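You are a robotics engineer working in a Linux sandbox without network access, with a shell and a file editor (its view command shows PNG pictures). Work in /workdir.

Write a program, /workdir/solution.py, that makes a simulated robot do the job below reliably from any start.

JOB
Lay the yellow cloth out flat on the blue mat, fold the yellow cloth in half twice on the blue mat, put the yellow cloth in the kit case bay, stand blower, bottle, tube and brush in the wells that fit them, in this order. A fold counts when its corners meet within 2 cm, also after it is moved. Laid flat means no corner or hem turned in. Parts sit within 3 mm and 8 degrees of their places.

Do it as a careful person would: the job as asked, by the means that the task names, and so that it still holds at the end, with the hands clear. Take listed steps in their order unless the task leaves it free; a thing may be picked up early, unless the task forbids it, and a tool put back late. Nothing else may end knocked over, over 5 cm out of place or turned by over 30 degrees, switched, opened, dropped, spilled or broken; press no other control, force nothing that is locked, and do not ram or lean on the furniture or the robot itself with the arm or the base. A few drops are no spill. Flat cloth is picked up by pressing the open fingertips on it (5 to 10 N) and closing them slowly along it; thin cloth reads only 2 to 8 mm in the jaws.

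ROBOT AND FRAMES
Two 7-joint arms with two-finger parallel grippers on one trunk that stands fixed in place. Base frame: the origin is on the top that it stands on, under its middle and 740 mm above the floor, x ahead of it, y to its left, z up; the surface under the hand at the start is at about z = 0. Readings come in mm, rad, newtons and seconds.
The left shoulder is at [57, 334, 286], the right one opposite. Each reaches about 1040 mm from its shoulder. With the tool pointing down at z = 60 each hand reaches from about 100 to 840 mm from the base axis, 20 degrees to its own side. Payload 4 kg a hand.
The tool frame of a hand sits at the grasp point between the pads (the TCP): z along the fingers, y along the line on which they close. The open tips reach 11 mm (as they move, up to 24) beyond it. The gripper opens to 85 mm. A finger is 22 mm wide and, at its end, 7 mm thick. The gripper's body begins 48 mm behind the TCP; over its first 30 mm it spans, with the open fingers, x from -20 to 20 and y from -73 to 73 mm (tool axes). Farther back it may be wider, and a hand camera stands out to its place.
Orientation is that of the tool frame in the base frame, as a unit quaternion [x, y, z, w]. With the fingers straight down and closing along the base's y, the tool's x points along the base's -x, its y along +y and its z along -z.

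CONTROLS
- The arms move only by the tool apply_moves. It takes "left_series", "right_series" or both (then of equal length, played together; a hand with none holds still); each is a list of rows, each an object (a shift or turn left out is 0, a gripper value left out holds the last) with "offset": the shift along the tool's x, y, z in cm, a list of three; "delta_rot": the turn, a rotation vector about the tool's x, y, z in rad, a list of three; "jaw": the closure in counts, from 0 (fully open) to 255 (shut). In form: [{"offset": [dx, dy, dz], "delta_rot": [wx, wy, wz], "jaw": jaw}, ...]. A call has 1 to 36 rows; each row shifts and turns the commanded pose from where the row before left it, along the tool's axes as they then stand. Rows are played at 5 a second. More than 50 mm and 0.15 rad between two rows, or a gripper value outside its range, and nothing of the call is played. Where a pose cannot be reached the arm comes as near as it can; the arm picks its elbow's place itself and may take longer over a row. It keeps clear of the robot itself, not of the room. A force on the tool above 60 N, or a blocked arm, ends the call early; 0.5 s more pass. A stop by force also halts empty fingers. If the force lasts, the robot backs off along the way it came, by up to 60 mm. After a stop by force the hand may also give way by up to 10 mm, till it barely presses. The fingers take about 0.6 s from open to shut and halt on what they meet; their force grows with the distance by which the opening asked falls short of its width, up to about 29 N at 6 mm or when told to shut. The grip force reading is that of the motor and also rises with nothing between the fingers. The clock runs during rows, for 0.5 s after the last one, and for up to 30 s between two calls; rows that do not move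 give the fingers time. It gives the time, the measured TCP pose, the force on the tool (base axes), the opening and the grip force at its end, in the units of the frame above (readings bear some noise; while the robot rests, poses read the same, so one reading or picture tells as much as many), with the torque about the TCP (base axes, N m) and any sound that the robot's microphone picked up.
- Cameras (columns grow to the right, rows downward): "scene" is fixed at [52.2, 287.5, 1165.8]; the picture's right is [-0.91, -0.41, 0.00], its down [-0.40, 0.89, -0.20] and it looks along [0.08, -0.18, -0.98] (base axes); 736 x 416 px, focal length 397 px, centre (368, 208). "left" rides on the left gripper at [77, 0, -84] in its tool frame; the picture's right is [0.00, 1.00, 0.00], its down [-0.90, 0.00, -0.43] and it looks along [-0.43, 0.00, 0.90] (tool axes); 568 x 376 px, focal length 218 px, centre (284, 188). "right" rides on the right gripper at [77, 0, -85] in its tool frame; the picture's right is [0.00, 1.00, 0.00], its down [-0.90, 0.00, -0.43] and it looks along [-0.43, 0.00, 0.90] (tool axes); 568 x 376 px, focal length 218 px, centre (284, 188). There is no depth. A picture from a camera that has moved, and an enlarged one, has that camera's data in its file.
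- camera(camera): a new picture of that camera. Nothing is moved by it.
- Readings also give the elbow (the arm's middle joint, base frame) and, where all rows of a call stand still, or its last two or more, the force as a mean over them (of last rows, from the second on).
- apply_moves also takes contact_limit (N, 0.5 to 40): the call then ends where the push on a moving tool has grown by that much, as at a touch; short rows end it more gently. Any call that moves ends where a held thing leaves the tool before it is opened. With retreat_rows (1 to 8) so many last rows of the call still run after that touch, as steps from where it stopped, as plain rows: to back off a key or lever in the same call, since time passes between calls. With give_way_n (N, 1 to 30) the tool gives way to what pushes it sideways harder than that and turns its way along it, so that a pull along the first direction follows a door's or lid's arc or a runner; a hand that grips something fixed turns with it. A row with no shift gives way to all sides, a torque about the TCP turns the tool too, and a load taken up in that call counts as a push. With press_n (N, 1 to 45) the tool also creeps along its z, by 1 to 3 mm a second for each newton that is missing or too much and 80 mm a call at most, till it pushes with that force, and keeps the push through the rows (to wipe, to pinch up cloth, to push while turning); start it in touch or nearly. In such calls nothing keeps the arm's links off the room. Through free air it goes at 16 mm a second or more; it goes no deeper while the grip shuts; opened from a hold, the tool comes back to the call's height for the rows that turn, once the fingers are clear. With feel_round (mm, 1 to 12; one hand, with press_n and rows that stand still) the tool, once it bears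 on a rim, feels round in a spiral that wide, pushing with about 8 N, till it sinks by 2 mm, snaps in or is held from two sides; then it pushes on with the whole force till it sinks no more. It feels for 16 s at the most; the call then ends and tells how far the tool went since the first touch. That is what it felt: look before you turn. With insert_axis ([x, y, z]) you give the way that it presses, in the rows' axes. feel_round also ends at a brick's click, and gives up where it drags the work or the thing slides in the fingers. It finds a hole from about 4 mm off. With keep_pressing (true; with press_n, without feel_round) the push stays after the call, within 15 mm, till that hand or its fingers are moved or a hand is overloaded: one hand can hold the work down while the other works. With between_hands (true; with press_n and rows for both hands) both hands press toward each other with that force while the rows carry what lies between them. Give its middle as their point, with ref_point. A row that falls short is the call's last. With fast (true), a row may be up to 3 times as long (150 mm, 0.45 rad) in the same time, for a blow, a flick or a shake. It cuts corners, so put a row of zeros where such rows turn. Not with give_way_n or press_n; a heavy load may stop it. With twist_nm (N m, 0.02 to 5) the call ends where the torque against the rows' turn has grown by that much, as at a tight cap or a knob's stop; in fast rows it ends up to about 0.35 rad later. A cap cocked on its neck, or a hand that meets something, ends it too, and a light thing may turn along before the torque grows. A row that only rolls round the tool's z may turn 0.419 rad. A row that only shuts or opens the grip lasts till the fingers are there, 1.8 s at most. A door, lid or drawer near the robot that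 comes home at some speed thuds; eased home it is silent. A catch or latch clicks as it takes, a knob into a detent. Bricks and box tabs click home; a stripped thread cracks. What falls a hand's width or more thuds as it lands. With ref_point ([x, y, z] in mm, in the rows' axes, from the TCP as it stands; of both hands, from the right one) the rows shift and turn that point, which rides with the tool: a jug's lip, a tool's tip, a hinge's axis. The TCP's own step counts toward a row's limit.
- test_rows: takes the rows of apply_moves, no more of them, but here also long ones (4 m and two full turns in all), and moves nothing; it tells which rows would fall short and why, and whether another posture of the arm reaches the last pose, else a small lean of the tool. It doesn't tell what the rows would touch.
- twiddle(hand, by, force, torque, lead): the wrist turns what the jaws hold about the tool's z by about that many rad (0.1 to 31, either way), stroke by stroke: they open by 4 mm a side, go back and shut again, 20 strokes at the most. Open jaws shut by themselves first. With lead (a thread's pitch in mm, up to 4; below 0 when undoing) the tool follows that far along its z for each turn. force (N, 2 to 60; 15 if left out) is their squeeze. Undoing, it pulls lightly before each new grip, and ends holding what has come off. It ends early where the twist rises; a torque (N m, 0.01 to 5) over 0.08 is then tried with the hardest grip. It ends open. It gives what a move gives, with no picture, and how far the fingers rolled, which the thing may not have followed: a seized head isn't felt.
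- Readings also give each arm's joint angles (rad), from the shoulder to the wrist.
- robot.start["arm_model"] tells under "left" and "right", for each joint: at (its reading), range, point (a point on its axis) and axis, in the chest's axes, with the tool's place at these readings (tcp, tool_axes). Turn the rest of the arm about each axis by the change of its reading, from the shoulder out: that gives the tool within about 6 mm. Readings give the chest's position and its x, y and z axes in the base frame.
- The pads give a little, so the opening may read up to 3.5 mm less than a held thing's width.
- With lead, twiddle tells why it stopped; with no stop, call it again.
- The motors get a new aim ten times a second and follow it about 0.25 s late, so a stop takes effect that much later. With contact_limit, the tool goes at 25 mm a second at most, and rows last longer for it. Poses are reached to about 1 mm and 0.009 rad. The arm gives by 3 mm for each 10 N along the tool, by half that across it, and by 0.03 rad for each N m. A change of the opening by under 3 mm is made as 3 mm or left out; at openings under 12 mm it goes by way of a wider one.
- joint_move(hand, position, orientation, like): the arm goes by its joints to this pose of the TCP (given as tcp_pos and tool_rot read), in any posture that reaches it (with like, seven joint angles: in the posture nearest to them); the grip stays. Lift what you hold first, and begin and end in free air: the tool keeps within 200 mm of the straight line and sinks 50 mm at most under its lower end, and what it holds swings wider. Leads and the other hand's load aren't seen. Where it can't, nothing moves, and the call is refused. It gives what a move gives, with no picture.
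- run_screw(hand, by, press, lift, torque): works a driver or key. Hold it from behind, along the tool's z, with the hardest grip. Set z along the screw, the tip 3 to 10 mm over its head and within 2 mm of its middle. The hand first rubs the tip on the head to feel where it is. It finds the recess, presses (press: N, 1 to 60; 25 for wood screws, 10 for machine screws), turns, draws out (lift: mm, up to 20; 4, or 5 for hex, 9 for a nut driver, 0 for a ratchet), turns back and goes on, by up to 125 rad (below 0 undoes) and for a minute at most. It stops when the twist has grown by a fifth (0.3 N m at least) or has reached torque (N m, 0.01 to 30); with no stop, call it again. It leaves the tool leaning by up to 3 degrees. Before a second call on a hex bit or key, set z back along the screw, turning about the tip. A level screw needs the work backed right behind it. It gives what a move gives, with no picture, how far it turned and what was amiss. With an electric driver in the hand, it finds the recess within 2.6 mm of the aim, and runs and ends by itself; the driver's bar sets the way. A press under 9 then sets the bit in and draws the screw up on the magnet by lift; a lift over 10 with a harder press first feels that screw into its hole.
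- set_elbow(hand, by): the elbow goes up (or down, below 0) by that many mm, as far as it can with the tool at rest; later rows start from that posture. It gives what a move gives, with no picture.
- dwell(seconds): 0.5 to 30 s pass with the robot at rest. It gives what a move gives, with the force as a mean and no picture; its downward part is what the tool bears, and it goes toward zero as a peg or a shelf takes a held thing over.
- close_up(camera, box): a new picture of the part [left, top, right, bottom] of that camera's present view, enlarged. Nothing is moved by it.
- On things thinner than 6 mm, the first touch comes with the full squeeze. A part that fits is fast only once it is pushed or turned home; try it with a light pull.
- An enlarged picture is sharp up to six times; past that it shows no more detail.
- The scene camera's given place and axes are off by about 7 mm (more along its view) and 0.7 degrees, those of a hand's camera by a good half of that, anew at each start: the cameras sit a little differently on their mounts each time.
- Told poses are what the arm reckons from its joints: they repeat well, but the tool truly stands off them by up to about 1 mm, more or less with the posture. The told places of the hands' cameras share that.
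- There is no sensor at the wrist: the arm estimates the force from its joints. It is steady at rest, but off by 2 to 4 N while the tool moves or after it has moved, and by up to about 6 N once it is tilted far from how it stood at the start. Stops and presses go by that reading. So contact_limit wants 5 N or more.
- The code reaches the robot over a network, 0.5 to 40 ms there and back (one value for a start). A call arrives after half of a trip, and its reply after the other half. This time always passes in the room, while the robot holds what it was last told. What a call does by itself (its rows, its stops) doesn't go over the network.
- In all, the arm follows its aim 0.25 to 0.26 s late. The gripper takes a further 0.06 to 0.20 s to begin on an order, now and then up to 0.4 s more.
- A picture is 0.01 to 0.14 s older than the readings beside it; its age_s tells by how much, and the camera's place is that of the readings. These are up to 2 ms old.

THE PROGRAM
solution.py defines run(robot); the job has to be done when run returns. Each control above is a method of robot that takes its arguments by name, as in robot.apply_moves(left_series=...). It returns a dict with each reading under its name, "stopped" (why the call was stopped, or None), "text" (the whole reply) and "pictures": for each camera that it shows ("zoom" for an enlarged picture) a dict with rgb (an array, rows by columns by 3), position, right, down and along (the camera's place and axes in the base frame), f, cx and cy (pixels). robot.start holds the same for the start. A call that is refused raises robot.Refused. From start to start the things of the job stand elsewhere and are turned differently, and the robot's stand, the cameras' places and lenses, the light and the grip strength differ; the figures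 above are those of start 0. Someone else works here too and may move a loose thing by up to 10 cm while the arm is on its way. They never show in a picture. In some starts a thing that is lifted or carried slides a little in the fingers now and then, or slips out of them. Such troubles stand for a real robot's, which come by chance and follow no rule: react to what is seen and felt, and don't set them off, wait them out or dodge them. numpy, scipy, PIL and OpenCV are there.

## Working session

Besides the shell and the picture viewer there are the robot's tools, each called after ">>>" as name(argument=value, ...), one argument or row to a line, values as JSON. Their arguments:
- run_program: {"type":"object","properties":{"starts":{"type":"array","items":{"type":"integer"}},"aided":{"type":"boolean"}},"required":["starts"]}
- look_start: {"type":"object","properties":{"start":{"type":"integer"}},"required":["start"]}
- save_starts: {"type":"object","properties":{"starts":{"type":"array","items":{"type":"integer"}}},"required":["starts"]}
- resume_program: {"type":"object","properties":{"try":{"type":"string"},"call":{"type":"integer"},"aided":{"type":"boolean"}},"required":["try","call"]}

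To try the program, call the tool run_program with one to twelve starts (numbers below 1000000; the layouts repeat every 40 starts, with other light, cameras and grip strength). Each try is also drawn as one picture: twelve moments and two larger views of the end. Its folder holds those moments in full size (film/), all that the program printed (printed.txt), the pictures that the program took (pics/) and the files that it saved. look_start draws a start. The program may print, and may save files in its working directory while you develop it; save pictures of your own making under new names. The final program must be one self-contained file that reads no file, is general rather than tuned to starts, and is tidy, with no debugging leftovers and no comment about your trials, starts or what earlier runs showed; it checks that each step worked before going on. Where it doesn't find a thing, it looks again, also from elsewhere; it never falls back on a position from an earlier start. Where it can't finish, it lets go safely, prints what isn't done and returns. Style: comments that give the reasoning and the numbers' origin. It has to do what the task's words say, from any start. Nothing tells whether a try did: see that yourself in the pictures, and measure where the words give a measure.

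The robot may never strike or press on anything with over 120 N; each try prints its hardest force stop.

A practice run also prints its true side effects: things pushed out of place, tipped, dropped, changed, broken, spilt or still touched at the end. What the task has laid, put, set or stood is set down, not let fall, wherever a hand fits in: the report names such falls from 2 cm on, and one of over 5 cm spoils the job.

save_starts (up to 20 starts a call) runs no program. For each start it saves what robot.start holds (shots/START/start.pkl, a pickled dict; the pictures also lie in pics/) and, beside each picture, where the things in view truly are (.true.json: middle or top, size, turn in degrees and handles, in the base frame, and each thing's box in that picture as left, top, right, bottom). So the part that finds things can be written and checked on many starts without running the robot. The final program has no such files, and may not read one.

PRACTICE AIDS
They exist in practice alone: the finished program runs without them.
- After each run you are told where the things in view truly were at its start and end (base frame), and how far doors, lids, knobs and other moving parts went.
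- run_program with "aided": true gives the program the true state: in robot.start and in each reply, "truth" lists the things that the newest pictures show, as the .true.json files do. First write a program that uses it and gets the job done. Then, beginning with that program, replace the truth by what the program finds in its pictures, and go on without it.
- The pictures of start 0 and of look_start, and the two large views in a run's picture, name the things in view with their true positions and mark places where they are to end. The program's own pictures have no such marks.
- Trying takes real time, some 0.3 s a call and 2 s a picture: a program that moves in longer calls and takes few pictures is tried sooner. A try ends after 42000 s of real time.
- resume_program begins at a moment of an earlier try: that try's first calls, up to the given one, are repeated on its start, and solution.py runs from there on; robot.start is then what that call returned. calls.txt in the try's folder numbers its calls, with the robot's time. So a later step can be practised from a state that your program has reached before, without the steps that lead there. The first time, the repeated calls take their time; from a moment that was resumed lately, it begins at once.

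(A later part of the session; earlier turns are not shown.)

>>> run_program(
  starts=[0,2,3,14,15,17,20,21,23,25,26,27],
  aided=true,
)

```text
start 0: the program ran to its end; ended at 494 s after 328 calls; force stops 0; side effects: none; picture: runs/057_start0/film.png
truly, at the start (base frame, mm): yellow cloth middle [319.0, 46.0, 21.0], its own corners [[385.0, -47.0, 1.0], [312.0, 16.0, 10.0], [334.0, 154.0, 1.0], [312.0, -10.0, 38.0]], 19% lying open; blue mat top [235.0, 60.0, 0.0], turned 90.0 degrees; kit case bay top [377.0, 360.0, 4.0], turned 90.0 degrees; air blower middle [400.0, -134.0, 58.0], turned 28.0 degrees; lens fluid bottle middle [97.0, -131.0, 40.0], turned -44.0 degrees; swab tube middle [237.0, -161.0, 40.0], turned 1.0 degrees; lens brush middle [224.0, -102.0, 37.0], turned 115.0 degrees; kit case middle [345.0, 360.0, 14.0], turned 90.0 degrees
truly, at the end (base frame, mm): yellow cloth middle [254.0, 68.0, 8.0], its own corners [[403.0, 69.0, 1.0], [190.0, -138.0, 14.0], [303.0, 36.0, 6.0], [198.0, 162.0, 10.0]], 38% lying open; blue mat top [235.0, 60.0, 0.0], turned 90.0 degrees; kit case bay top [377.0, 360.0, 4.0], turned 90.0 degrees; air blower middle [432.0, -326.0, 58.0], turned 27.0 degrees; lens fluid bottle middle [382.0, -278.0, 40.0], turned -105.0 degrees; swab tube middle [302.0, -278.0, 40.0], turned 0.0 degrees; lens brush middle [463.0, -277.0, 37.0], turned 115.0 degrees; kit case middle [345.0, 360.0, 14.0], turned 90.0 degrees
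truly, parts that move: brown shipping box lid flap turns from 90 (shut) to 0 (open) degrees: 0 at the start, 0 to 0 on the way, 0 at the end; brown shipping box lid turns from 90 (shut) to 0 (open) degrees: 0 at the start, 0 to 0 on the way, 0 at the end; brown shipping box right lid wing turns from 90 (shut) to 0 (open) degrees: 0 at the start, 0 to 0 on the way, 0 at the end; brown shipping box left lid wing turns from 90 (shut) to 0 (open) degrees: 0 at the start, 0 to 0 on the way, 0 at the end
stop 494s stages 001200 troubles 1

start 2: the program ran to its end; ended at 493 s after 329 calls; force stops 0; side effects: none; picture: runs/057_start2/film.png
truly, at the start (base frame, mm): yellow cloth middle [273.0, 1.0, 21.0], its own corners [[309.0, -126.0, 13.0], [248.0, -37.0, 10.0], [297.0, 45.0, 7.0], [269.0, -45.0, 60.0]], 20% lying open; blue mat top [185.0, 10.0, 0.0], turned 90.0 degrees; kit case bay top [327.0, 310.0, 4.0], turned 90.0 degrees; air blower middle [396.0, -251.0, 58.0], turned -44.0 degrees; lens fluid bottle middle [412.0, -384.0, 40.0], turned 19.0 degrees; swab tube middle [46.0, -131.0, 40.0], turned -120.0 degrees; lens brush middle [201.0, -206.0, 37.0], turned 86.0 degrees; kit case middle [295.0, 310.0, 14.0], turned 90.0 degrees
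truly, at the end (base frame, mm): yellow cloth middle [340.0, 34.0, 2.0], its own corners [[490.0, -132.0, 2.0], [187.0, -115.0, 14.0], [189.0, 192.0, 1.0], [467.0, 137.0, 1.0]], 97% lying open; blue mat top [185.0, 10.0, 0.0], turned 90.0 degrees; kit case bay top [327.0, 310.0, 4.0], turned 90.0 degrees; air blower middle [336.0, -326.0, 58.0], turned -44.0 degrees; lens fluid bottle middle [412.0, -384.0, 40.0], turned 19.0 degrees; swab tube middle [417.0, -308.0, 40.0], turned -3.0 degrees; lens brush middle [256.0, -327.0, 37.0], turned 176.0 degrees; kit case middle [295.0, 310.0, 14.0], turned 90.0 degrees
truly, parts that move: brown shipping box lid flap turns from 90 (shut) to 0 (open) degrees: 0 at the start, 0 to 0 on the way, 0 at the end; brown shipping box lid turns from 90 (shut) to 0 (open) degrees: 0 at the start, 0 to 0 on the way, 0 at the end; brown shipping box right lid wing turns from 90 (shut) to 0 (open) degrees: 0 at the start, 0 to 0 on the way, 0 at the end; brown shipping box left lid wing turns from 90 (shut) to 0 (open) degrees: 0 at the start, 0 to 0 on the way, 0 at the end
stop 493s stages 000000000 troubles 1

start 3: the program ran to its end; ended at 602 s after 370 calls; force stops 0; side effects: none; picture: runs/057_start3/film.png
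truly, at the start (base frame, mm): yellow cloth middle [255.0, 40.0, 21.0], its own corners [[256.0, -81.0, 4.0], [222.0, 6.0, 10.0], [290.0, 100.0, 4.0], [206.0, 3.0, 49.0]], 18% lying open; blue mat top [235.0, 60.0, 0.0], turned 90.0 degrees; kit case bay top [377.0, 360.0, 4.0], turned 90.0 degrees; air blower middle [189.0, -106.0, 58.0], turned 153.0 degrees; lens fluid bottle middle [280.0, -133.0, 40.0], turned 126.0 degrees; swab tube middle [252.0, -305.0, 40.0], turned 128.0 degrees; lens brush middle [285.0, -212.0, 37.0], turned 59.0 degrees; kit case middle [345.0, 360.0, 14.0], turned 90.0 degrees
truly, at the end (base frame, mm): yellow cloth middle [397.0, 26.0, 5.0], its own corners [[242.0, 103.0, 10.0], [552.0, 91.0, 15.0], [552.0, 45.0, 8.0], [243.0, 49.0, 8.0]], 46% lying open; blue mat top [235.0, 60.0, 0.0], turned 90.0 degrees; kit case bay top [377.0, 360.0, 4.0], turned 90.0 degrees; air blower middle [480.0, -324.0, 58.0], turned 153.0 degrees; lens fluid bottle middle [417.0, -276.0, 40.0], turned 125.0 degrees; swab tube middle [252.0, -305.0, 40.0], turned 128.0 degrees; lens brush middle [337.0, -277.0, 37.0], turned 58.0 degrees; kit case middle [345.0, 360.0, 14.0], turned 90.0 degrees
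truly, parts that move: brown shipping box lid flap turns from 90 (shut) to 0 (open) degrees: 0 at the start, 0 to 0 on the way, 0 at the end; brown shipping box lid turns from 90 (shut) to 0 (open) degrees: 0 at the start, 0 to 0 on the way, 0 at the end; brown shipping box right lid wing turns from 90 (shut) to 0 (open) degrees: 0 at the start, 0 to 0 on the way, 0 at the end; brown shipping box left lid wing turns from 90 (shut) to 0 (open) degrees: 0 at the start, 0 to 0 on the way, 0 at the end
stop 602s stages 0000120 troubles 2

start 14: the program ran to its end; ended at 557 s after 376 calls; force stops 0; side effects: none; picture: runs/057_start14/film.png
truly, at the start (base frame, mm): yellow cloth middle [241.0, 30.0, 20.0], its own corners [[245.0, -88.0, 1.0], [227.0, 0.0, 11.0], [276.0, 157.0, 1.0], [225.0, 10.0, 47.0]], 19% lying open; blue mat top [235.0, 60.0, 0.0], turned 90.0 degrees; kit case bay top [377.0, 360.0, 4.0], turned 90.0 degrees; air blower middle [390.0, -135.0, 58.0], turned 34.0 degrees; lens fluid bottle middle [441.0, -220.0, 40.0], turned 33.0 degrees; swab tube middle [324.0, -277.0, 40.0], turned 137.0 degrees; lens brush middle [232.0, -165.0, 37.0], turned 56.0 degrees; kit case middle [345.0, 360.0, 14.0], turned 90.0 degrees
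truly, at the end (base frame, mm): yellow cloth middle [242.0, 50.0, 10.0], its own corners [[266.0, -104.0, 1.0], [190.0, -109.0, 8.0], [172.0, 120.0, 4.0], [174.0, 120.0, 23.0]], 31% lying open; blue mat top [235.0, 60.0, 0.0], turned 90.0 degrees; kit case bay top [377.0, 360.0, 4.0], turned 90.0 degrees; air blower middle [480.0, -293.0, 58.0], turned 34.0 degrees; lens fluid bottle middle [400.0, -277.0, 40.0], turned 63.0 degrees; swab tube middle [324.0, -277.0, 40.0], turned 137.0 degrees; lens brush middle [255.0, -276.0, 37.0], turned 56.0 degrees; kit case middle [345.0, 360.0, 14.0], turned 90.0 degrees
truly, parts that move: brown shipping box lid flap turns from 90 (shut) to 0 (open) degrees: 0 at the start, 0 to 0 on the way, 0 at the end; brown shipping box lid turns from 90 (shut) to 0 (open) degrees: 0 at the start, 0 to 0 on the way, 0 at the end; brown shipping box right lid wing turns from 90 (shut) to 0 (open) degrees: 0 at the start, 0 to 0 on the way, 0 at the end; brown shipping box left lid wing turns from 90 (shut) to 0 (open) degrees: 0 at the start, 0 to 0 on the way, 0 at the end
stop 557s stages 000012200 troubles 0

start 15: the program ran to its end; ended at 508 s after 344 calls; force stops 0; side effects: none; picture: runs/057_start15/film.png
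truly, at the start (base frame, mm): yellow cloth middle [261.0, 12.0, 18.0], its own corners [[320.0, -97.0, 1.0], [251.0, -15.0, 4.0], [283.0, 103.0, 1.0], [332.0, 10.0, 26.0]], 21% lying open; blue mat top [235.0, 10.0, 0.0], turned 90.0 degrees; kit case bay top [377.0, 310.0, 4.0], turned 90.0 degrees; air blower middle [366.0, -163.0, 58.0], turned -156.0 degrees; lens fluid bottle middle [155.0, -372.0, 40.0], turned -91.0 degrees; swab tube middle [341.0, -233.0, 40.0], turned -153.0 degrees; lens brush middle [176.0, -283.0, 37.0], turned 96.0 degrees; kit case middle [345.0, 310.0, 14.0], turned 90.0 degrees
truly, at the end (base frame, mm): yellow cloth middle [351.0, -5.0, 2.0], its own corners [[498.0, -156.0, 8.0], [501.0, 134.0, 10.0], [195.0, 155.0, 1.0], [200.0, -160.0, 3.0]], 95% lying open; blue mat top [235.0, 10.0, 0.0], turned 90.0 degrees; kit case bay top [377.0, 310.0, 4.0], turned 90.0 degrees; air blower middle [384.0, -329.0, 58.0], turned -156.0 degrees; lens fluid bottle middle [155.0, -372.0, 40.0], turned -91.0 degrees; swab tube middle [480.0, -327.0, 40.0], turned -153.0 degrees; lens brush middle [288.0, -330.0, 37.0], turned 126.0 degrees; kit case middle [345.0, 310.0, 14.0], turned 90.0 degrees
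truly, parts that move: brown shipping box lid flap turns from 90 (shut) to 0 (open) degrees: 0 at the start, 0 to 0 on the way, 0 at the end; brown shipping box lid turns from 90 (shut) to 0 (open) degrees: 0 at the start, 0 to 0 on the way, 0 at the end; brown shipping box right lid wing turns from 90 (shut) to 0 (open) degrees: 0 at the start, 0 to 0 on the way, 0 at the end; brown shipping box left lid wing turns from 90 (shut) to 0 (open) degrees: 0 at the start, 0 to 0 on the way, 0 at the end
stop 508s stages 000000100 troubles 0

start 17: the program ran to its end; ended at 562 s after 368 calls; force stops 0; side effects: none; picture: runs/057_start17/film.png
truly, at the start (base frame, mm): yellow cloth middle [261.0, 60.0, 16.0], its own corners [[258.0, -71.0, 1.0], [232.0, 14.0, 1.0], [305.0, 204.0, 1.0], [233.0, 49.0, 35.0]], 22% lying open; blue mat top [235.0, 60.0, 0.0], turned 90.0 degrees; kit case bay top [377.0, 360.0, 4.0], turned 90.0 degrees; air blower middle [470.0, -317.0, 58.0], turned -32.0 degrees; lens fluid bottle middle [387.0, -142.0, 40.0], turned -68.0 degrees; swab tube middle [456.0, -153.0, 40.0], turned -164.0 degrees; lens brush middle [312.0, -110.0, 37.0], turned 101.0 degrees; kit case middle [345.0, 360.0, 14.0], turned 90.0 degrees
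truly, at the end (base frame, mm): yellow cloth middle [250.0, 32.0, 9.0], its own corners [[195.0, -108.0, 8.0], [312.0, 157.0, 4.0], [344.0, 141.0, 12.0], [189.0, -110.0, 14.0]], 32% lying open; blue mat top [235.0, 60.0, 0.0], turned 90.0 degrees; kit case bay top [377.0, 360.0, 4.0], turned 90.0 degrees; air blower middle [470.0, -317.0, 58.0], turned -32.0 degrees; lens fluid bottle middle [320.0, -276.0, 40.0], turned -68.0 degrees; swab tube middle [400.0, -277.0, 40.0], turned -164.0 degrees; lens brush middle [368.0, -324.0, 37.0], turned 101.0 degrees; kit case middle [345.0, 360.0, 14.0], turned 90.0 degrees
truly, parts that move: brown shipping box lid flap turns from 90 (shut) to 0 (open) degrees: 0 at the start, 0 to 0 on the way, 0 at the end; brown shipping box lid turns from 90 (shut) to 0 (open) degrees: 0 at the start, 0 to 0 on the way, 0 at the end; brown shipping box right lid wing turns from 90 (shut) to 0 (open) degrees: 0 at the start, 0 to 0 on the way, 0 at the end; brown shipping box left lid wing turns from 90 (shut) to 0 (open) degrees: 0 at the start, 0 to 0 on the way, 0 at the end
stop 562s stages 00001200 troubles 0

start 20: the program ran to its end; ended at 496 s after 347 calls; force stops 0; side effects: none; picture: runs/057_start20/film.png
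truly, at the start (base frame, mm): yellow cloth middle [283.0, 7.0, 20.0], its own corners [[276.0, -119.0, 11.0], [251.0, -23.0, 7.0], [356.0, 127.0, 3.0], [249.0, -24.0, 64.0]], 21% lying open; blue mat top [235.0, 60.0, 0.0], turned 90.0 degrees; kit case bay top [377.0, 360.0, 4.0], turned 90.0 degrees; air blower middle [337.0, -204.0, 58.0], turned 3.0 degrees; lens fluid bottle middle [212.0, -262.0, 40.0], turned -123.0 degrees; swab tube middle [339.0, -299.0, 40.0], turned -65.0 degrees; lens brush middle [266.0, -268.0, 37.0], turned 57.0 degrees; kit case middle [345.0, 360.0, 14.0], turned 90.0 degrees
truly, at the end (base frame, mm): yellow cloth middle [360.0, 22.0, 4.0], its own corners [[500.0, 153.0, 1.0], [191.0, 110.0, 1.0], [290.0, 86.0, 1.0], [527.0, -103.0, 3.0]], 62% lying open; blue mat top [235.0, 60.0, 0.0], turned 90.0 degrees; kit case bay top [377.0, 360.0, 4.0], turned 90.0 degrees; air blower middle [416.0, -276.0, 58.0], turned 3.0 degrees; lens fluid bottle middle [212.0, -262.0, 40.0], turned -123.0 degrees; swab tube middle [339.0, -299.0, 40.0], turned -65.0 degrees; lens brush middle [266.0, -268.0, 37.0], turned 57.0 degrees; kit case middle [345.0, 360.0, 14.0], turned 90.0 degrees
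truly, parts that move: brown shipping box lid flap turns from 90 (shut) to 0 (open) degrees: 0 at the start, 0 to 0 on the way, 0 at the end; brown shipping box lid turns from 90 (shut) to 0 (open) degrees: 0 at the start, 0 to 0 on the way, 0 at the end; brown shipping box right lid wing turns from 90 (shut) to 0 (open) degrees: 0 at the start, 0 to 0 on the way, 0 at the end; brown shipping box left lid wing turns from 90 (shut) to 0 (open) degrees: 0 at the start, 0 to 0 on the way, 0 at the end
stop 496s stages 000122000 troubles 2

start 21: the program ran to its end; ended at 582 s after 360 calls; force stops 0; side effects: none; picture: runs/057_start21/film.png
truly, at the start (base frame, mm): yellow cloth middle [268.0, -26.0, 21.0], its own corners [[314.0, -126.0, 2.0], [256.0, -54.0, 1.0], [304.0, 77.0, 2.0], [241.0, -87.0, 33.0]], 19% lying open; blue mat top [235.0, -40.0, 0.0], turned 90.0 degrees; kit case bay top [377.0, 260.0, 4.0], turned 90.0 degrees; air blower middle [319.0, -237.0, 58.0], turned -129.0 degrees; lens fluid bottle middle [469.0, -228.0, 40.0], turned 7.0 degrees; swab tube middle [407.0, -295.0, 40.0], turned -19.0 degrees; lens brush middle [143.0, -298.0, 37.0], turned 91.0 degrees; kit case middle [345.0, 260.0, 14.0], turned 90.0 degrees
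truly, at the end (base frame, mm): yellow cloth middle [273.0, -53.0, 9.0], its own corners [[414.0, -29.0, 1.0], [183.0, 83.0, 1.0], [279.0, -48.0, 1.0], [243.0, -220.0, 19.0]], 44% lying open; blue mat top [235.0, -40.0, 0.0], turned 90.0 degrees; kit case bay top [377.0, 260.0, 4.0], turned 90.0 degrees; air blower middle [320.0, -376.0, 58.0], turned -129.0 degrees; lens fluid bottle middle [481.0, -425.0, 40.0], turned 7.0 degrees; swab tube middle [400.0, -409.0, 40.0], turned -19.0 degrees; lens brush middle [449.0, -377.0, 37.0], turned 151.0 degrees; kit case middle [345.0, 260.0, 14.0], turned 90.0 degrees
truly, parts that move: brown shipping box lid flap turns from 90 (shut) to 0 (open) degrees: 0 at the start, 0 to 0 on the way, 0 at the end; brown shipping box lid turns from 90 (shut) to 0 (open) degrees: 0 at the start, 0 to 0 on the way, 0 at the end; brown shipping box right lid wing turns from 90 (shut) to 0 (open) degrees: 0 at the start, 0 to 0 on the way, 0 at the end; brown shipping box left lid wing turns from 90 (shut) to 0 (open) degrees: 0 at the start, 0 to 0 on the way, 0 at the end
stop 582s stages 00120000 troubles 0

start 23: the program ran to its end; ended at 551 s after 328 calls; force stops 0; side effects: none; picture: runs/057_start23/film.png
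truly, at the start (base frame, mm): yellow cloth middle [217.0, 57.0, 21.0], its own corners [[218.0, -89.0, 1.0], [191.0, 26.0, 3.0], [254.0, 118.0, 15.0], [225.0, 1.0, 54.0]], 21% lying open; blue mat top [235.0, 60.0, 0.0], turned 90.0 degrees; kit case bay top [377.0, 360.0, 4.0], turned 90.0 degrees; air blower middle [329.0, -312.0, 58.0], turned -164.0 degrees; lens fluid bottle middle [451.0, -257.0, 40.0], turned -70.0 degrees; swab tube middle [206.0, -109.0, 40.0], turned 105.0 degrees; lens brush middle [369.0, -95.0, 37.0], turned 95.0 degrees; kit case middle [345.0, 360.0, 14.0], turned 90.0 degrees
truly, at the end (base frame, mm): yellow cloth middle [230.0, 65.0, 13.0], its own corners [[337.0, 49.0, 12.0], [264.0, 131.0, 14.0], [220.0, -113.0, 19.0], [233.0, 82.0, 27.0]], 17% lying open; blue mat top [235.0, 60.0, 0.0], turned 90.0 degrees; kit case bay top [377.0, 360.0, 4.0], turned 90.0 degrees; air blower middle [329.0, -312.0, 58.0], turned -164.0 degrees; lens fluid bottle middle [451.0, -257.0, 40.0], turned -70.0 degrees; swab tube middle [255.0, -277.0, 40.0], turned 106.0 degrees; lens brush middle [384.0, -261.0, 37.0], turned 154.0 degrees; kit case middle [345.0, 360.0, 14.0], turned 90.0 degrees
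truly, parts that move: brown shipping box lid flap turns from 90 (shut) to 0 (open) degrees: 0 at the start, 0 to 0 on the way, 0 at the end; brown shipping box lid turns from 90 (shut) to 0 (open) degrees: 0 at the start, 0 to 0 on the way, 0 at the end; brown shipping box right lid wing turns from 90 (shut) to 0 (open) degrees: 0 at the start, 0 to 0 on the way, 0 at the end; brown shipping box left lid wing turns from 90 (shut) to 0 (open) degrees: 0 at the start, 0 to 0 on the way, 0 at the end
stop 550s stages 000000 troubles 1

start 25: the program ran to its end; ended at 549 s after 323 calls; force stops 0; side effects: none; picture: runs/057_start25/film.png
truly, at the start (base frame, mm): yellow cloth middle [232.0, 78.0, 21.0], its own corners [[253.0, -35.0, 7.0], [205.0, 33.0, 8.0], [295.0, 193.0, 1.0], [182.0, 45.0, 1.0]], 18% lying open; blue mat top [235.0, 60.0, 0.0], turned 90.0 degrees; kit case bay top [377.0, 360.0, 4.0], turned 90.0 degrees; air blower middle [356.0, -86.0, 58.0], turned 164.0 degrees; lens fluid bottle middle [457.0, -267.0, 40.0], turned -108.0 degrees; swab tube middle [340.0, -320.0, 40.0], turned 74.0 degrees; lens brush middle [267.0, -98.0, 37.0], turned 113.0 degrees; kit case middle [345.0, 360.0, 14.0], turned 90.0 degrees
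truly, at the end (base frame, mm): yellow cloth middle [286.0, 31.0, 5.0], its own corners [[344.0, -170.0, 9.0], [310.0, -24.0, 4.0], [186.0, 184.0, 1.0], [404.0, 94.0, 1.0]], 64% lying open; blue mat top [235.0, 60.0, 0.0], turned 90.0 degrees; kit case bay top [377.0, 360.0, 4.0], turned 90.0 degrees; air blower middle [304.0, -261.0, 58.0], turned -166.0 degrees; lens fluid bottle middle [457.0, -267.0, 40.0], turned -108.0 degrees; swab tube middle [340.0, -320.0, 40.0], turned 74.0 degrees; lens brush middle [386.0, -277.0, 37.0], turned 53.0 degrees; kit case middle [345.0, 360.0, 14.0], turned 90.0 degrees
truly, parts that move: brown shipping box lid flap turns from 90 (shut) to 0 (open) degrees: 0 at the start, 0 to 0 on the way, 0 at the end; brown shipping box lid turns from 90 (shut) to 0 (open) degrees: 0 at the start, 0 to 0 on the way, 0 at the end; brown shipping box right lid wing turns from 90 (shut) to 0 (open) degrees: 0 at the start, 0 to 0 on the way, 0 at the end; brown shipping box left lid wing turns from 90 (shut) to 0 (open) degrees: 0 at the start, 0 to 0 on the way, 0 at the end
stop 549s stages 0000000 troubles 1

start 26: the program ran to its end; ended at 565 s after 445 calls; force stops 0; side effects: none; picture: runs/057_start26/film.png
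truly, at the start (base frame, mm): yellow cloth middle [216.0, 67.0, 19.0], its own corners [[256.0, -53.0, 2.0], [205.0, 16.0, 10.0], [239.0, 218.0, 1.0], [156.0, 17.0, 1.0]], 26% lying open; kit case bay top [377.0, 360.0, 4.0], turned 90.0 degrees; air blower middle [145.0, -74.0, 58.0], turned 93.0 degrees; lens fluid bottle middle [437.0, -289.0, 40.0], turned -2.0 degrees; swab tube middle [402.0, -96.0, 40.0], turned 62.0 degrees; lens brush middle [404.0, -241.0, 37.0], turned 123.0 degrees; kit case middle [345.0, 360.0, 14.0], turned 90.0 degrees
truly, at the end (base frame, mm): yellow cloth middle [406.0, 24.0, 0.0], its own corners [[260.0, 190.0, 3.0], [547.0, 173.0, -19.0], [553.0, -140.0, -5.0], [244.0, -120.0, 1.0]], 95% lying open; blue mat top [235.0, 60.0, 0.0], turned 90.0 degrees; kit case bay top [377.0, 360.0, 4.0], turned 90.0 degrees; air blower middle [303.0, -275.0, 58.0], turned 63.0 degrees; lens fluid bottle middle [437.0, -289.0, 40.0], turned -2.0 degrees; swab tube middle [368.0, -324.0, 40.0], turned 61.0 degrees; lens brush middle [404.0, -241.0, 37.0], turned 123.0 degrees; kit case middle [345.0, 360.0, 14.0], turned 90.0 degrees
truly, parts that move: brown shipping box lid flap turns from 90 (shut) to 0 (open) degrees: 0 at the start, 0 to 0 on the way, 0 at the end; brown shipping box lid turns from 90 (shut) to 0 (open) degrees: 0 at the start, 0 to 0 on the way, 0 at the end; brown shipping box right lid wing turns from 90 (shut) to 0 (open) degrees: 0 at the start, 0 to 0 on the way, 0 at the end; brown shipping box left lid wing turns from 90 (shut) to 0 (open) degrees: 0 at the start, 0 to 0 on the way, 0 at the end
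stop 565s stages 001100110110110 troubles 8

start 27: the program ran to its end; ended at 507 s after 317 calls; force stops 0; side effects: none; picture: runs/057_start27/film.png
truly, at the start (base frame, mm): yellow cloth middle [326.0, -29.0, 23.0], its own corners [[284.0, -142.0, 11.0], [298.0, -39.0, 2.0], [394.0, 61.0, 1.0], [298.0, -46.0, 42.0]], 20% lying open; blue mat top [235.0, 10.0, 0.0], turned 90.0 degrees; kit case bay top [377.0, 310.0, 4.0], turned 90.0 degrees; air blower middle [406.0, -284.0, 58.0], turned -105.0 degrees; lens fluid bottle middle [338.0, -305.0, 40.0], turned 4.0 degrees; swab tube middle [239.0, -149.0, 40.0], turned -78.0 degrees; lens brush middle [404.0, -186.0, 37.0], turned 108.0 degrees; kit case middle [345.0, 310.0, 14.0], turned 90.0 degrees
truly, at the end (base frame, mm): yellow cloth middle [380.0, 28.0, 2.0], its own corners [[232.0, 194.0, 1.0], [539.0, 158.0, 1.0], [524.0, -129.0, 1.0], [219.0, -109.0, 1.0]], 95% lying open; blue mat top [235.0, 10.0, 0.0], turned 90.0 degrees; kit case bay top [377.0, 310.0, 4.0], turned 90.0 degrees; air blower middle [449.0, -325.0, 58.0], turned -105.0 degrees; lens fluid bottle middle [338.0, -305.0, 40.0], turned 4.0 degrees; swab tube middle [354.0, -374.0, 40.0], turned -78.0 degrees; lens brush middle [288.0, -358.0, 37.0], turned 107.0 degrees; kit case middle [345.0, 310.0, 14.0], turned 90.0 degrees
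truly, parts that move: brown shipping box lid flap turns from 90 (shut) to 0 (open) degrees: 0 at the start, 0 to 0 on the way, 0 at the end; brown shipping box lid turns from 90 (shut) to 0 (open) degrees: 0 at the start, 0 to 0 on the way, 0 at the end; brown shipping box right lid wing turns from 90 (shut) to 0 (open) degrees: 0 at the start, 0 to 0 on the way, 0 at the end; brown shipping box left lid wing turns from 90 (shut) to 0 (open) degrees: 0 at the start, 0 to 0 on the way, 0 at the end
stop 507s stages 0000000 troubles 0
```

```bash
cd /workdir; for s in 0 3 14 17; do echo "== $s"; ./fl 057_start$s 140 | grep -v "corner "; done
```

```text
== 0
#196 256s STAGE 1 [[199,208,1],[197,-97,6],[502,-110,3],[500,199,1]] t9 o0.95 
#200 268s slid [[251,208,1],[249,-97,6],[555,-109,-7],[547,199,-13]] t9 o0.95  [516,177,69] [0.0, 0.0]
#208 270s ready [[251,208,1],[249,-97,6],[555,-109,-7],[547,199,-13]] t9 o0.95  [528,191,76] [85.1, 84.7]
#210 276s shut [[262,208,1],[264,-100,5],[545,-107,12],[543,198,9]] t22 o0.92  [541,188,6] [2.0, 2.0]
#215 286s half [[504,200,1],[494,-110,1],[282,-107,128],[282,197,125]] t139 o0.71  [281,187,121] [2.0, 2.0]
#221 290s close [[505,200,1],[494,-110,1],[432,-106,69],[444,198,66]] t79 o0.5  [443,188,63] [2.0, 2.0]
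#225 293s landed [[517,200,1],[493,-111,1],[475,-106,19],[487,197,16]] t29 o0.49 MISS1 34 [485,187,13] [2.0, 2.0]
#238 307s sides [[150,156],[316,309]] 7.2 0 0.499 -17
#238 307s STAGE 2 [[517,200,1],[493,-111,1],[491,-111,2],[508,197,2]] t14 o0.5 MISS1 10
#243 318s pushed [[549,211,-25],[553,-104,-16],[555,-102,-19],[547,207,-16]] t14 o0.45 MISS1 10 [392,154,66] [85.1, 85.1]
#251 322s ready [[549,211,-25],[553,-104,-16],[555,-102,-19],[547,207,-16]] t14 o0.45 MISS1 10 [526,188,75] [85.1, 85.1]
#253 328s shut [[554,211,-27],[544,-103,-8],[548,-102,17],[546,205,13]] t28 o0.42 MISS1 41 [542,198,5] [2.0, 2.4]
#256 340s laid [[443,-123,1],[248,48,2],[249,61,22],[554,61,19]] t45 o0.45  [549,59,9] [2.0, 2.4]
#271 360s sides [[115,200],[311,309]] 51.4 1 0.491 27
#271 360s STAGE 0 [[443,-123,1],[244,48,2],[252,88,10],[559,61,6]] t45 o0.49 
== 3
#296 500s STAGE 1 [[495,-110,1],[508,200,1],[201,203,1],[196,-102,1]] t13 o0.97 
#300 512s slid [[549,-110,-17],[552,200,-9],[246,191,1],[252,-114,1]] t12 o0.96  [515,178,70] [0.0, 0.0]
#308 515s ready [[549,-110,-17],[552,200,-9],[246,191,1],[252,-114,1]] t12 o0.96  [526,192,76] [85.2, 85.2]
#310 521s shut [[543,-106,9],[551,199,18],[254,181,1],[275,-125,1]] t21 o0.92  [541,191,5] [8.0, 2.0]
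#315 531s half [[282,-105,125],[285,197,136],[508,185,7],[489,-122,3]] t138 o0.71  [282,188,121] [8.0, 2.0]
#321 535s close [[428,-121,66],[455,183,75],[504,185,7],[492,-123,3]] t78 o0.5  [446,175,62] [8.0, 2.0]
#325 538s landed [[474,-121,16],[491,182,24],[503,186,6],[505,-123,3]] t28 o0.49 MISS1 34 [480,174,12] [7.6, 2.0]
#338 552s sides [[152,157],[316,313]] 6.5 0 0.507 -26
#338 552s STAGE 2 [[490,-124,3],[501,184,3],[502,187,3],[505,-123,3]] t15 o0.5 MISS1 15
#343 562s pushed [[549,-128,-16],[552,181,-21],[551,184,-24],[550,-127,-22]] t14 o0.45 MISS1 6 [391,129,66] [82.8, 82.8]
#351 566s ready [[549,-128,-16],[552,181,-21],[552,184,-24],[550,-127,-22]] t14 o0.45 MISS1 6 [528,177,75] [82.8, 82.8]
#353 572s shut [[545,-126,13],[547,180,15],[545,184,-11],[542,-127,-8]] t27 o0.45 MISS1 26 [542,178,5] [2.0, 2.8]
#356 584s laid [[244,63,19],[549,60,22],[553,43,6],[243,50,4]] t35 o0.38 MISS1 24 [549,57,11] [2.0, 2.8]
#370 602s sides [[141,138],[327,303]] 7.9 0 0.458 28
#370 602s STAGE 0 [[242,103,10],[552,91,15],[552,45,8],[243,49,8]] t23 o0.46 MISS1 54
== 14
#217 314s STAGE 1 [[202,-104,24],[493,-102,1],[508,199,7],[205,193,1]] t24 o0.94 
#221 326s slid [[262,-113,24],[548,-105,-12],[557,199,-12],[255,185,1]] t24 o0.93  [515,169,70] [0.0, 0.0]
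#229 329s ready [[262,-113,24],[548,-105,-12],[557,199,-12],[255,185,1]] t24 o0.93  [526,183,75] [85.1, 84.7]
#231 335s shut [[270,-112,24],[544,-105,10],[545,190,3],[268,187,1]] t24 o0.92  [542,189,5] [9.1, 1.9]
#236 345s half [[504,-108,1],[281,-107,126],[285,187,120],[487,194,15]] t140 o0.7  [282,187,121] [9.1, 1.9]
#242 348s close [[504,-109,1],[442,-109,67],[429,186,61],[487,194,15]] t79 o0.51  [427,184,63] [9.1, 1.9]
#246 351s landed [[520,-109,1],[484,-110,17],[467,183,10],[488,194,10]] t28 o0.49 MISS1 39 [464,182,13] [9.1, 1.9]
#259 365s sides [[157,151],[320,309]] 9.0 0 0.504 -14
#259 365s STAGE 2 [[520,-110,1],[500,-112,5],[486,184,2],[489,195,7]] t21 o0.5 MISS1 20
#264 375s pushed [[542,-123,-25],[545,-123,-9],[551,175,-16],[560,182,-15]] t15 o0.45 MISS1 16 [395,133,67] [82.8, 82.8]
#272 380s ready [[542,-123,-25],[545,-123,-9],[551,175,-16],[560,182,-15]] t15 o0.45 MISS1 16 [526,188,75] [82.8, 82.8]
#274 386s shut [[544,-124,-11],[544,-123,9],[545,174,10],[545,175,9]] t31 o0.44 MISS1 20 [542,175,5] [3.4, 3.0]
#277 397s laid [[251,44,6],[250,60,14],[544,60,16],[546,60,14]] t36 o0.38 MISS1 18 [547,59,10] [3.4, 2.7]
#291 414s sides [[151,147],[317,304]] 8.7 0 0.484 33
#291 414s STAGE 2 [[249,49,7],[247,102,15],[558,100,15],[550,58,8]] t18 o0.49 MISS1 54
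#300 424s ready [[249,49,7],[247,102,15],[558,100,15],[550,58,8]] t18 o0.49 MISS1 54 [527,95,76] [85.1, 85.1]
#302 430s shut [[262,35,6],[257,88,15],[554,112,30],[550,55,25]] t36 o0.47 MISS1 57 [542,95,6] [1.9, 2.3]
#307 440s half [[516,5,2],[508,59,1],[281,79,148],[285,-69,50]] t153 o0.39  [281,60,121] [1.9, 1.9]
#313 444s close [[516,5,1],[506,59,1],[455,62,86],[387,-81,18]] t93 o0.28  [445,43,61] [1.9, 1.9]
#317 446s landed [[516,8,2],[506,60,1],[492,61,35],[396,-81,16]] t42 o0.28  [479,42,12] [1.9, 1.9]
#330 461s sides [[158,162],[170,160]] 8.1 1 0.275 -17
#330 461s STAGE 0 [[516,9,2],[506,62,1],[508,59,15],[393,-81,16]] t31 o0.28 
== 17
#248 379s STAGE 1 [[210,205,1],[220,-101,1],[518,-107,1],[519,206,2]] t14 o0.98 
#252 390s slid [[248,209,1],[249,-103,1],[554,-106,-5],[558,205,-2]] t11 o0.98  [515,183,70] [0.0, 0.0]
#260 393s ready [[248,209,1],[249,-103,1],[554,-106,-5],[558,205,-2]] t11 o0.98  [526,197,76] [85.3, 84.8]
#262 398s shut [[255,203,1],[266,-110,1],[546,-103,14],[552,202,26]] t26 o0.96  [542,197,5] [1.6, 1.9]
#267 408s half [[500,195,12],[486,-113,13],[281,-108,130],[282,194,143]] t143 o0.74  [282,189,120] [1.6, 1.9]
#273 412s close [[500,195,12],[486,-113,13],[437,-113,71],[450,189,84]] t84 o0.51  [441,185,62] [1.6, 1.9]
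#277 415s landed [[500,195,12],[488,-113,13],[473,-113,21],[489,189,32]] t32 o0.51 MISS1 24 [478,185,12] [1.6, 1.9]
#290 429s sides [[156,156],[318,312]] 9.3 0 0.513 -27
#290 429s STAGE 2 [[503,196,8],[492,-113,12],[490,-112,11],[502,192,8]] t17 o0.52 MISS1 4
#295 439s pushed [[555,201,-17],[557,-108,-11],[560,-108,-2],[563,197,-7]] t11 o0.48 MISS1 13 [391,145,66] [85.3, 82.9]
#303 443s ready [[555,201,-17],[557,-108,-11],[560,-108,-2],[563,197,-7]] t11 o0.48 MISS1 13 [527,185,75] [85.3, 82.9]
#305 449s shut [[547,200,14],[547,-106,18],[554,-111,31],[553,194,27]] t33 o0.44 MISS1 16 [542,192,5] [3.5, 2.7]
#308 461s laid [[554,61,21],[252,62,23],[247,64,31],[548,64,34]] t37 o0.38 MISS1 15 [547,58,9] [3.2, 2.7]
#321 473s sides [[129,132],[320,303]] 4.2 0 0.425 34
#321 473s STAGE 0 [[560,60,8],[251,66,20],[248,71,18],[555,84,16]] t21 o0.43 MISS1 26
```

```bash
cd /workdir; for s in 15 20 21 26; do echo "== $s"; ./fl 057_start$s 140 | grep -v "corner " | head -22; done
```

```text
== 15
#281 426s STAGE 1 [[515,-164,13],[518,144,9],[211,152,1],[215,-150,2]] t14 o0.94 
#285 437s slid [[556,-161,13],[559,144,-1],[248,154,1],[251,-156,4]] t14 o0.95  [515,122,70] [0.0, 0.0]
#293 440s ready [[556,-161,13],[559,144,-1],[248,154,1],[251,-156,4]] t14 o0.95  [527,136,76] [85.1, 84.8]
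#295 446s shut [[551,-157,26],[550,128,21],[259,155,1],[265,-157,3]] t26 o0.9  [543,137,6] [1.9, 2.4]
#300 456s half [[281,-155,142],[282,129,137],[510,149,9],[500,-161,8]] t142 o0.71  [281,139,120] [1.9, 1.9]
#306 460s close [[449,-156,84],[455,129,78],[512,149,9],[500,-161,8]] t84 o0.48  [448,138,62] [1.9, 1.9]
#310 462s landed [[485,-156,33],[496,127,27],[514,149,9],[501,-161,7]] t39 o0.48 MISS1 34 [488,136,13] [1.9, 1.9]
#323 477s sides [[142,160],[314,310]] 16.6 1 0.489 -17
#323 477s STAGE 0 [[500,-163,13],[509,135,15],[517,149,4],[501,-162,6]] t38 o0.49 MISS1 20
== 20
#162 225s STAGE 1 [[503,-119,1],[495,193,15],[202,197,9],[192,-105,1]] t15 o0.96 
#166 237s slid [[557,-117,-4],[550,194,14],[250,198,9],[243,-109,1]] t14 o0.96  [514,170,70] [0.0, 0.0]
#174 240s ready [[557,-117,-4],[550,194,14],[250,198,9],[243,-109,1]] t14 o0.96  [525,184,76] [85.1, 84.8]
#176 246s shut [[551,-115,26],[550,192,30],[267,208,9],[250,-100,1]] t30 o0.96  [541,184,5] [8.2, 1.7]
#181 256s half [[281,-109,144],[279,195,147],[489,218,1],[508,-91,1]] t147 o0.72  [281,187,120] [8.2, 1.7]
#187 260s close [[445,-92,84],[438,213,87],[497,220,1],[500,-91,1]] t87 o0.51  [431,205,62] [8.2, 1.7]
#191 263s landed [[482,-90,33],[489,214,37],[508,221,1],[498,-91,1]] t37 o0.51 MISS1 41 [479,206,12] [8.2, 1.7]
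#204 277s sides [[155,154],[317,314]] 4.2 0 0.51 -21
#204 277s STAGE 2 [[496,-94,6],[503,214,20],[510,222,1],[498,-91,1]] t20 o0.51 MISS1 22
#209 287s pushed [[539,-98,6],[565,212,1],[551,216,-23],[541,-94,0]] t9 o0.49 MISS1 28 [392,172,67] [85.1, 82.8]
#217 292s ready [[539,-98,6],[565,212,1],[551,216,-23],[541,-94,0]] t9 o0.49 MISS1 28 [526,210,75] [85.1, 82.8]
#217 292s T: the cloths end doesnt overhang the table
#231 306s sides [[154,147],[314,312]] 5.3 0 0.494 31
#231 306s STAGE 2 [[539,-98,6],[565,212,1],[551,216,-23],[541,-94,0]] t9 o0.49 MISS1 28
#236 314s pushed [[542,-99,6],[569,210,-14],[545,214,-30],[543,-96,0]] t9 o0.48 MISS1 29 [399,174,66] [85.1, 82.8]
#244 319s ready [[542,-99,6],[569,210,-14],[545,214,-30],[543,-96,0]] t9 o0.48 MISS1 29 [526,206,75] [85.1, 82.8]
#244 319s T: the cloths end doesnt overhang the table
#259 337s sides [[158,132],[316,313]] 7.7 0 0.476 27
#259 337s STAGE 0 [[542,-99,6],[569,210,-14],[545,214,-30],[543,-96,0]] t9 o0.48 MISS1 29
== 21
#179 259s STAGE 1 [[501,92,1],[518,-212,1],[220,-239,6],[198,72,1]] t15 o0.94 
#183 271s slid [[551,91,-11],[555,-209,-11],[248,-219,6],[251,92,1]] t9 o0.95  [513,68,70] [0.0, 0.0]
#191 274s ready [[551,91,-11],[555,-209,-11],[248,-219,6],[251,92,1]] t9 o0.95  [525,82,76] [85.1, 85.1]
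#193 280s shut [[544,87,11],[545,-207,14],[263,-221,6],[266,91,1]] t26 o0.93  [541,79,5] [1.7, 2.0]
#198 290s half [[281,92,127],[281,-199,131],[497,-217,1],[496,96,1]] t146 o0.69  [280,85,120] [1.7, 2.0]
#204 294s close [[431,87,68],[433,-205,72],[499,-218,1],[495,95,1]] t84 o0.49  [429,80,62] [1.7, 2.0]
#208 297s landed [[474,87,18],[477,-205,22],[505,-217,1],[495,95,1]] t33 o0.49 MISS1 37 [470,79,12] [1.7, 2.0]
#221 311s sides [[157,152],[314,312]] 7.0 0 0.504 -28
#221 311s STAGE 2 [[493,90,2],[495,-209,4],[505,-217,1],[495,96,1]] t15 o0.49 MISS1 13
#226 321s pushed [[549,85,-3],[539,-216,4],[548,-224,-2],[551,90,-5]] t14 o0.49 MISS1 13 [393,38,67] [83.2, 82.8]
#234 326s ready [[549,85,-3],[539,-216,4],[548,-224,-2],[551,90,-5]] t14 o0.49 MISS1 13 [525,86,75] [83.2, 82.8]
#236 332s shut [[548,84,18],[546,-213,18],[549,-222,22],[542,81,6]] t30 o0.47 MISS1 14 [542,81,6] [2.0, 2.3]
#239 344s laid [[550,62,24],[256,62,23],[244,64,29],[547,58,11]] t34 o0.45 MISS1 14 [548,58,9] [2.0, 2.3]
#253 363s sides [[161,159],[314,310]] 11.5 1 0.52 26
#253 363s STAGE 0 [[554,94,17],[250,95,12],[244,80,13],[550,71,14]] t17 o0.51 MISS1 24
== 26
#149 207s STAGE 1 [[202,196,1],[500,196,1],[511,-112,3],[215,-112,4]] t12 o0.96 
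#153 219s slid [[253,215,1],[548,196,-15],[549,-109,1],[248,-93,5]] t9 o0.96  [515,174,70] [0.0, 0.0]
#161 222s ready [[253,215,1],[548,196,-15],[549,-109,1],[248,-93,5]] t9 o0.96  [527,188,76] [85.3, 84.8]
#161 222s T: the cloths end doesnt overhang the table
#175 236s sides [[314,295],[307,310]] 9.6 0 0.979 25
#175 236s STAGE 1 [[253,215,1],[548,196,-15],[549,-109,1],[248,-93,5]] t9 o0.96 
#179 246s slid [[262,221,1],[549,196,-21],[549,-110,0],[251,-87,5]] t9 o0.94  [514,175,69] [0.0, 0.0]
#187 249s ready [[262,221,1],[549,196,-21],[549,-110,0],[251,-87,5]] t9 o0.94  [527,189,75] [85.3, 85.3]
#187 249s T: the cloths end doesnt overhang the table
#201 263s sides [[308,284],[308,311]] 7.0 1 0.956 24
#201 263s STAGE 0 [[262,221,1],[549,196,-21],[549,-110,0],[251,-87,5]] t9 o0.94 
#239 315s STAGE 1 [[209,195,1],[517,173,1],[502,-140,3],[193,-109,1]] t8 o0.98 
#243 327s slid [[248,184,1],[549,172,-12],[552,-139,-3],[242,-123,1]] t7 o0.98  [515,149,70] [0.0, 0.0]
#251 330s ready [[248,184,1],[549,172,-12],[552,-139,-3],[242,-123,1]] t7 o0.98  [526,164,76] [85.3, 85.3]
#251 330s T: the cloths end doesnt overhang the table
#265 344s sides [[309,300],[308,315]] 7.5 0 0.99 24
#265 344s STAGE 1 [[248,184,1],[549,172,-12],[552,-139,-3],[242,-123,1]] t7 o0.98 
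#269 354s slid [[256,189,1],[547,172,-19],[554,-140,-4],[245,-119,1]] t7 o0.96  [515,149,70] [0.0, 0.0]
#277 357s ready [[256,189,1],[547,172,-19],[554,-140,-4],[245,-119,1]] t7 o0.96  [527,163,75] [85.3, 84.8]
#277 357s T: the cloths end doesnt overhang the table
#291 371s sides [[301,288],[308,316]] 5.5 0 0.962 21
#291 371s STAGE 0 [[256,189,1],[547,172,-19],[554,-140,-4],[245,-119,1]] t7 o0.96 
```

View /workdir/runs/057_start0/side.png

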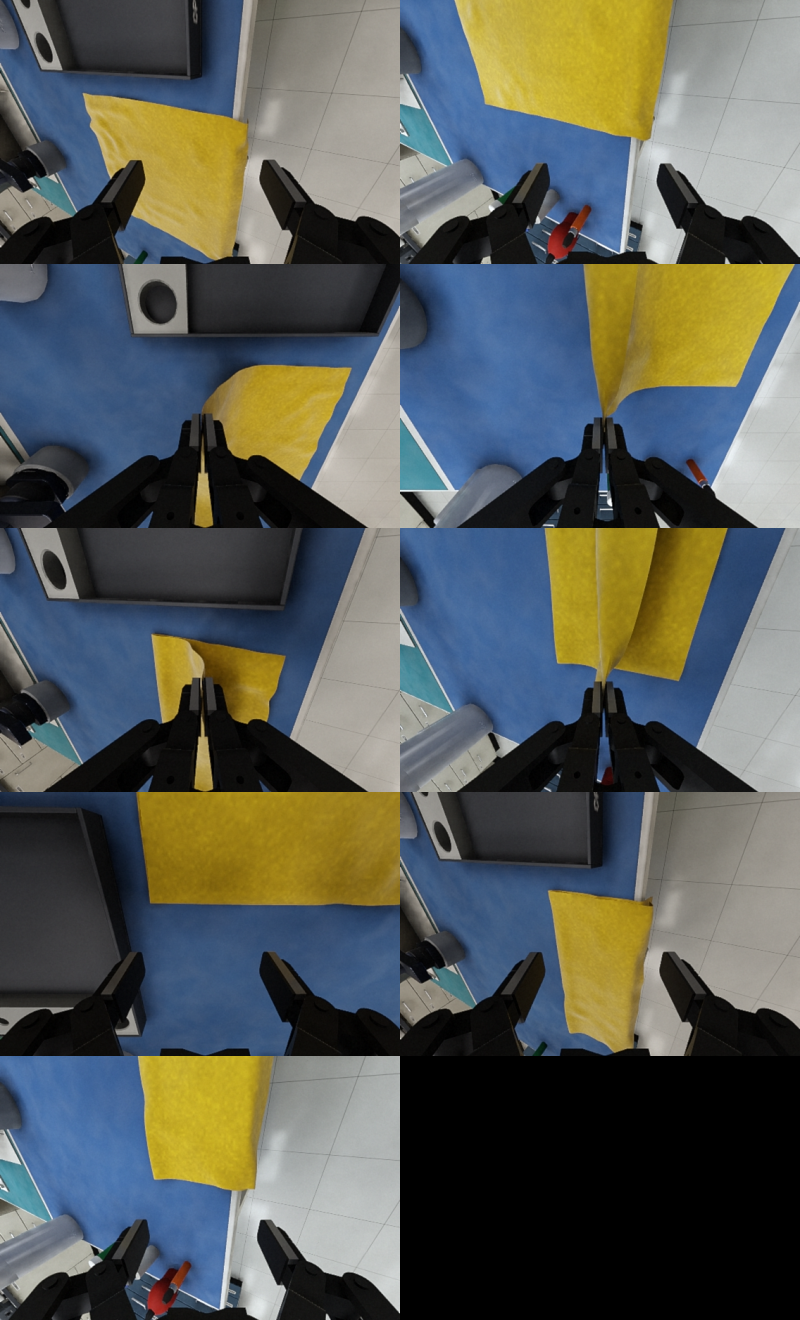

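```bash
cd /workdir
cd dev; python3 t31.py 057; grep -h "left the tool\|PRINT" ../runs/057_start{2,23,25,27,3,20}/log.txt | cut -c1-130
```

```text
0:! 0.19 >air 0.67 >0/309 [. .|. .]F
14: 0.19 >air 0.34 >0/157 0.68 >180/218 0.76 >0/309 [. .|. 13t]F
15: 0.21 >air 0.41 >air 0.76 >180/231 [15t .|75u 13t] >sw [. .|73u .] >180/295 [13t .|. .] >sw [. .|. .]F
17: 0.22 >air 0.47 >air 0.6 >180/198 0.71 >180/302 [. .|. .]F
2: 0.2 >air 0.37 >0/285 [29t 13u|50t .] >180/291! 0.21 >air 0.78 >0/275 [53u .|. 16t] >sw [58u .|. 15t] >0/260 [55u .|. 26t] >sw [53u .|. .]
20: 0.21 >air 0.74 >0/293 [. 18t|. .] >180/308 [. .|. .]F
21: 0.19 >air 0.46 >0/280 [. .|. .]F
23: 0.21 >air 0.52 >air 0.48 >air 0.33! 0.19 >air 0.17
25: 0.18 >air 0.34 >0/201 0.54 >air 0.34! 0.32 >air 0.42 >air 0.64
26: 0.26 >air 0.62 >0/306 [. .|. .]F
27: 0.2 >air 0.45 >180/151 0.69 >air 0.61 >0/276 [24u .|. .] >sw [. .|. .] >180/303 [14u .|. .]
3:!! 0.18 >air 0.42 >air 0.37 >air 0.79 >0/313 [. .|. .]F
#177 268s PRINT Trying again: a move ended early: left hand out of reach, approached as far as the arm can: row 16 (row 16: joint 
#261 426s PRINT Trying again: the yellow cloth wasn't found
#209 341s    ! ['stopped in row 8 (left hand): the held thing left the tool; the commanded pose is now the measured one']
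#209 341s PRINT Trying again: a move ended early: stopped in row 8 (left hand): the held thing left the tool; the commanded pose i
#54 52s    ! ['stopped in row 6 (right hand): the held thing left the tool; the commanded pose is now the measured one']
#54 52s PRINT Trying again: a move ended early: stopped in row 6 (right hand): the held thing left the tool; the commanded pose is
#58 56s PRINT The arm keeps its posture: it found no way there; nothing moved
#217 292s PRINT Trying again: the cloth's end doesn't overhang the table
#244 319s PRINT Trying again: the cloth's end doesn't overhang the table
```

```bash
cd /workdir; for s in 13 14 15 16 17 18 19 20 21 23 24; do grep -A4 -E "hanging" runs/056_start$s/log.txt | grep -E "hanging|half" | head -4 | tr -d "'" | sed "s/^/$s /; s/ top.*\[\(.*\)\] \[.*/ \1/" | cut -c1-110; done
```

```text
13 #275 427s hanging [[523,200,22],[221,193,20],[210,193,307],[503,191,315]] 218,194,310
13 #279 431s half [[520,73,1],[224,64,1],[206,-102,114],[505,-101,120]] 215,-102,117
13 #531 858s hanging [[212,194,316],[506,205,305],[528,199,35],[221,194,31]] 218,194,311
13 #535 863s half [[211,-101,121],[507,-90,110],[528,105,10],[220,111,1]] 217,-101,117
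14 #202 289s hanging [[496,-119,19],[193,-111,51],[206,-115,299],[505,-102,311]] 503,-103,309
14 #206 294s half [[497,-31,1],[192,-3,14],[207,181,105],[505,192,118]] 503,192,117
15 #229 342s hanging [[212,154,297],[497,154,301],[501,169,17],[205,123,38]] 220,142,310
15 #233 346s half [[212,-140,102],[496,-141,105],[510,64,1],[203,47,5]] 220,-152,116
16 #246 387s hanging [[204,-114,304],[197,-104,35],[493,-128,21],[501,-113,301]] 502,-102,310
16 #250 391s half [[204,180,111],[200,-17,4],[501,-27,1],[500,182,106]] 502,192,115
17 #172 221s hanging [[514,-104,310],[501,-112,20],[200,-92,19],[212,-113,307]] 506,-103,310
17 #176 226s half [[513,191,116],[510,16,1],[200,14,1],[212,181,112]] 505,191,117
17 #393 609s hanging [[513,202,306],[510,198,30],[202,189,21],[225,204,294]] 212,192,311
17 #397 614s half [[512,-92,110],[525,98,3],[218,120,2],[222,-90,101]] 212,-103,117
18 #328 528s hanging [[165,-106,17],[167,-109,299],[466,-106,301],[471,-110,37]] 163,-101,309
18 #332 533s half [[166,-29,7],[166,186,105],[467,188,106],[474,-16,5]] 163,193,116
19 #457 763s hanging [[212,-95,21],[206,-104,309],[486,-107,289],[497,-105,42]] 501,-103,309
19 #461 767s half [[211,-26,3],[207,191,115],[484,185,97],[500,-6,13]] 501,191,116
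20 #147 206s hanging [[203,-114,21],[231,-116,296],[499,-113,294],[506,-100,31]] 503,-103,310
20 #151 210s half [[208,-29,2],[231,179,102],[495,180,102],[514,-13,10]] 503,192,117
21 #292 455s hanging [[496,-214,16],[189,-216,36],[208,-203,316],[501,-217,310]] 502,-202,310
21 #296 460s half [[508,-123,1],[197,-117,5],[208,92,122],[501,78,111]] 502,92,116
23 #182 247s hanging [[533,-108,48],[231,-91,30],[200,-107,304],[493,-107,292]] 503,-102,310
23 #186 251s half [[529,-4,3],[225,-15,1],[199,188,109],[493,185,97]] 504,192,115
24 #457 761s hanging [[205,193,314],[205,206,24],[513,216,19],[489,210,301]] 211,193,311
24 #461 766s half [[204,-102,120],[205,123,6],[513,126,11],[490,-86,109]] 211,-101,117
```

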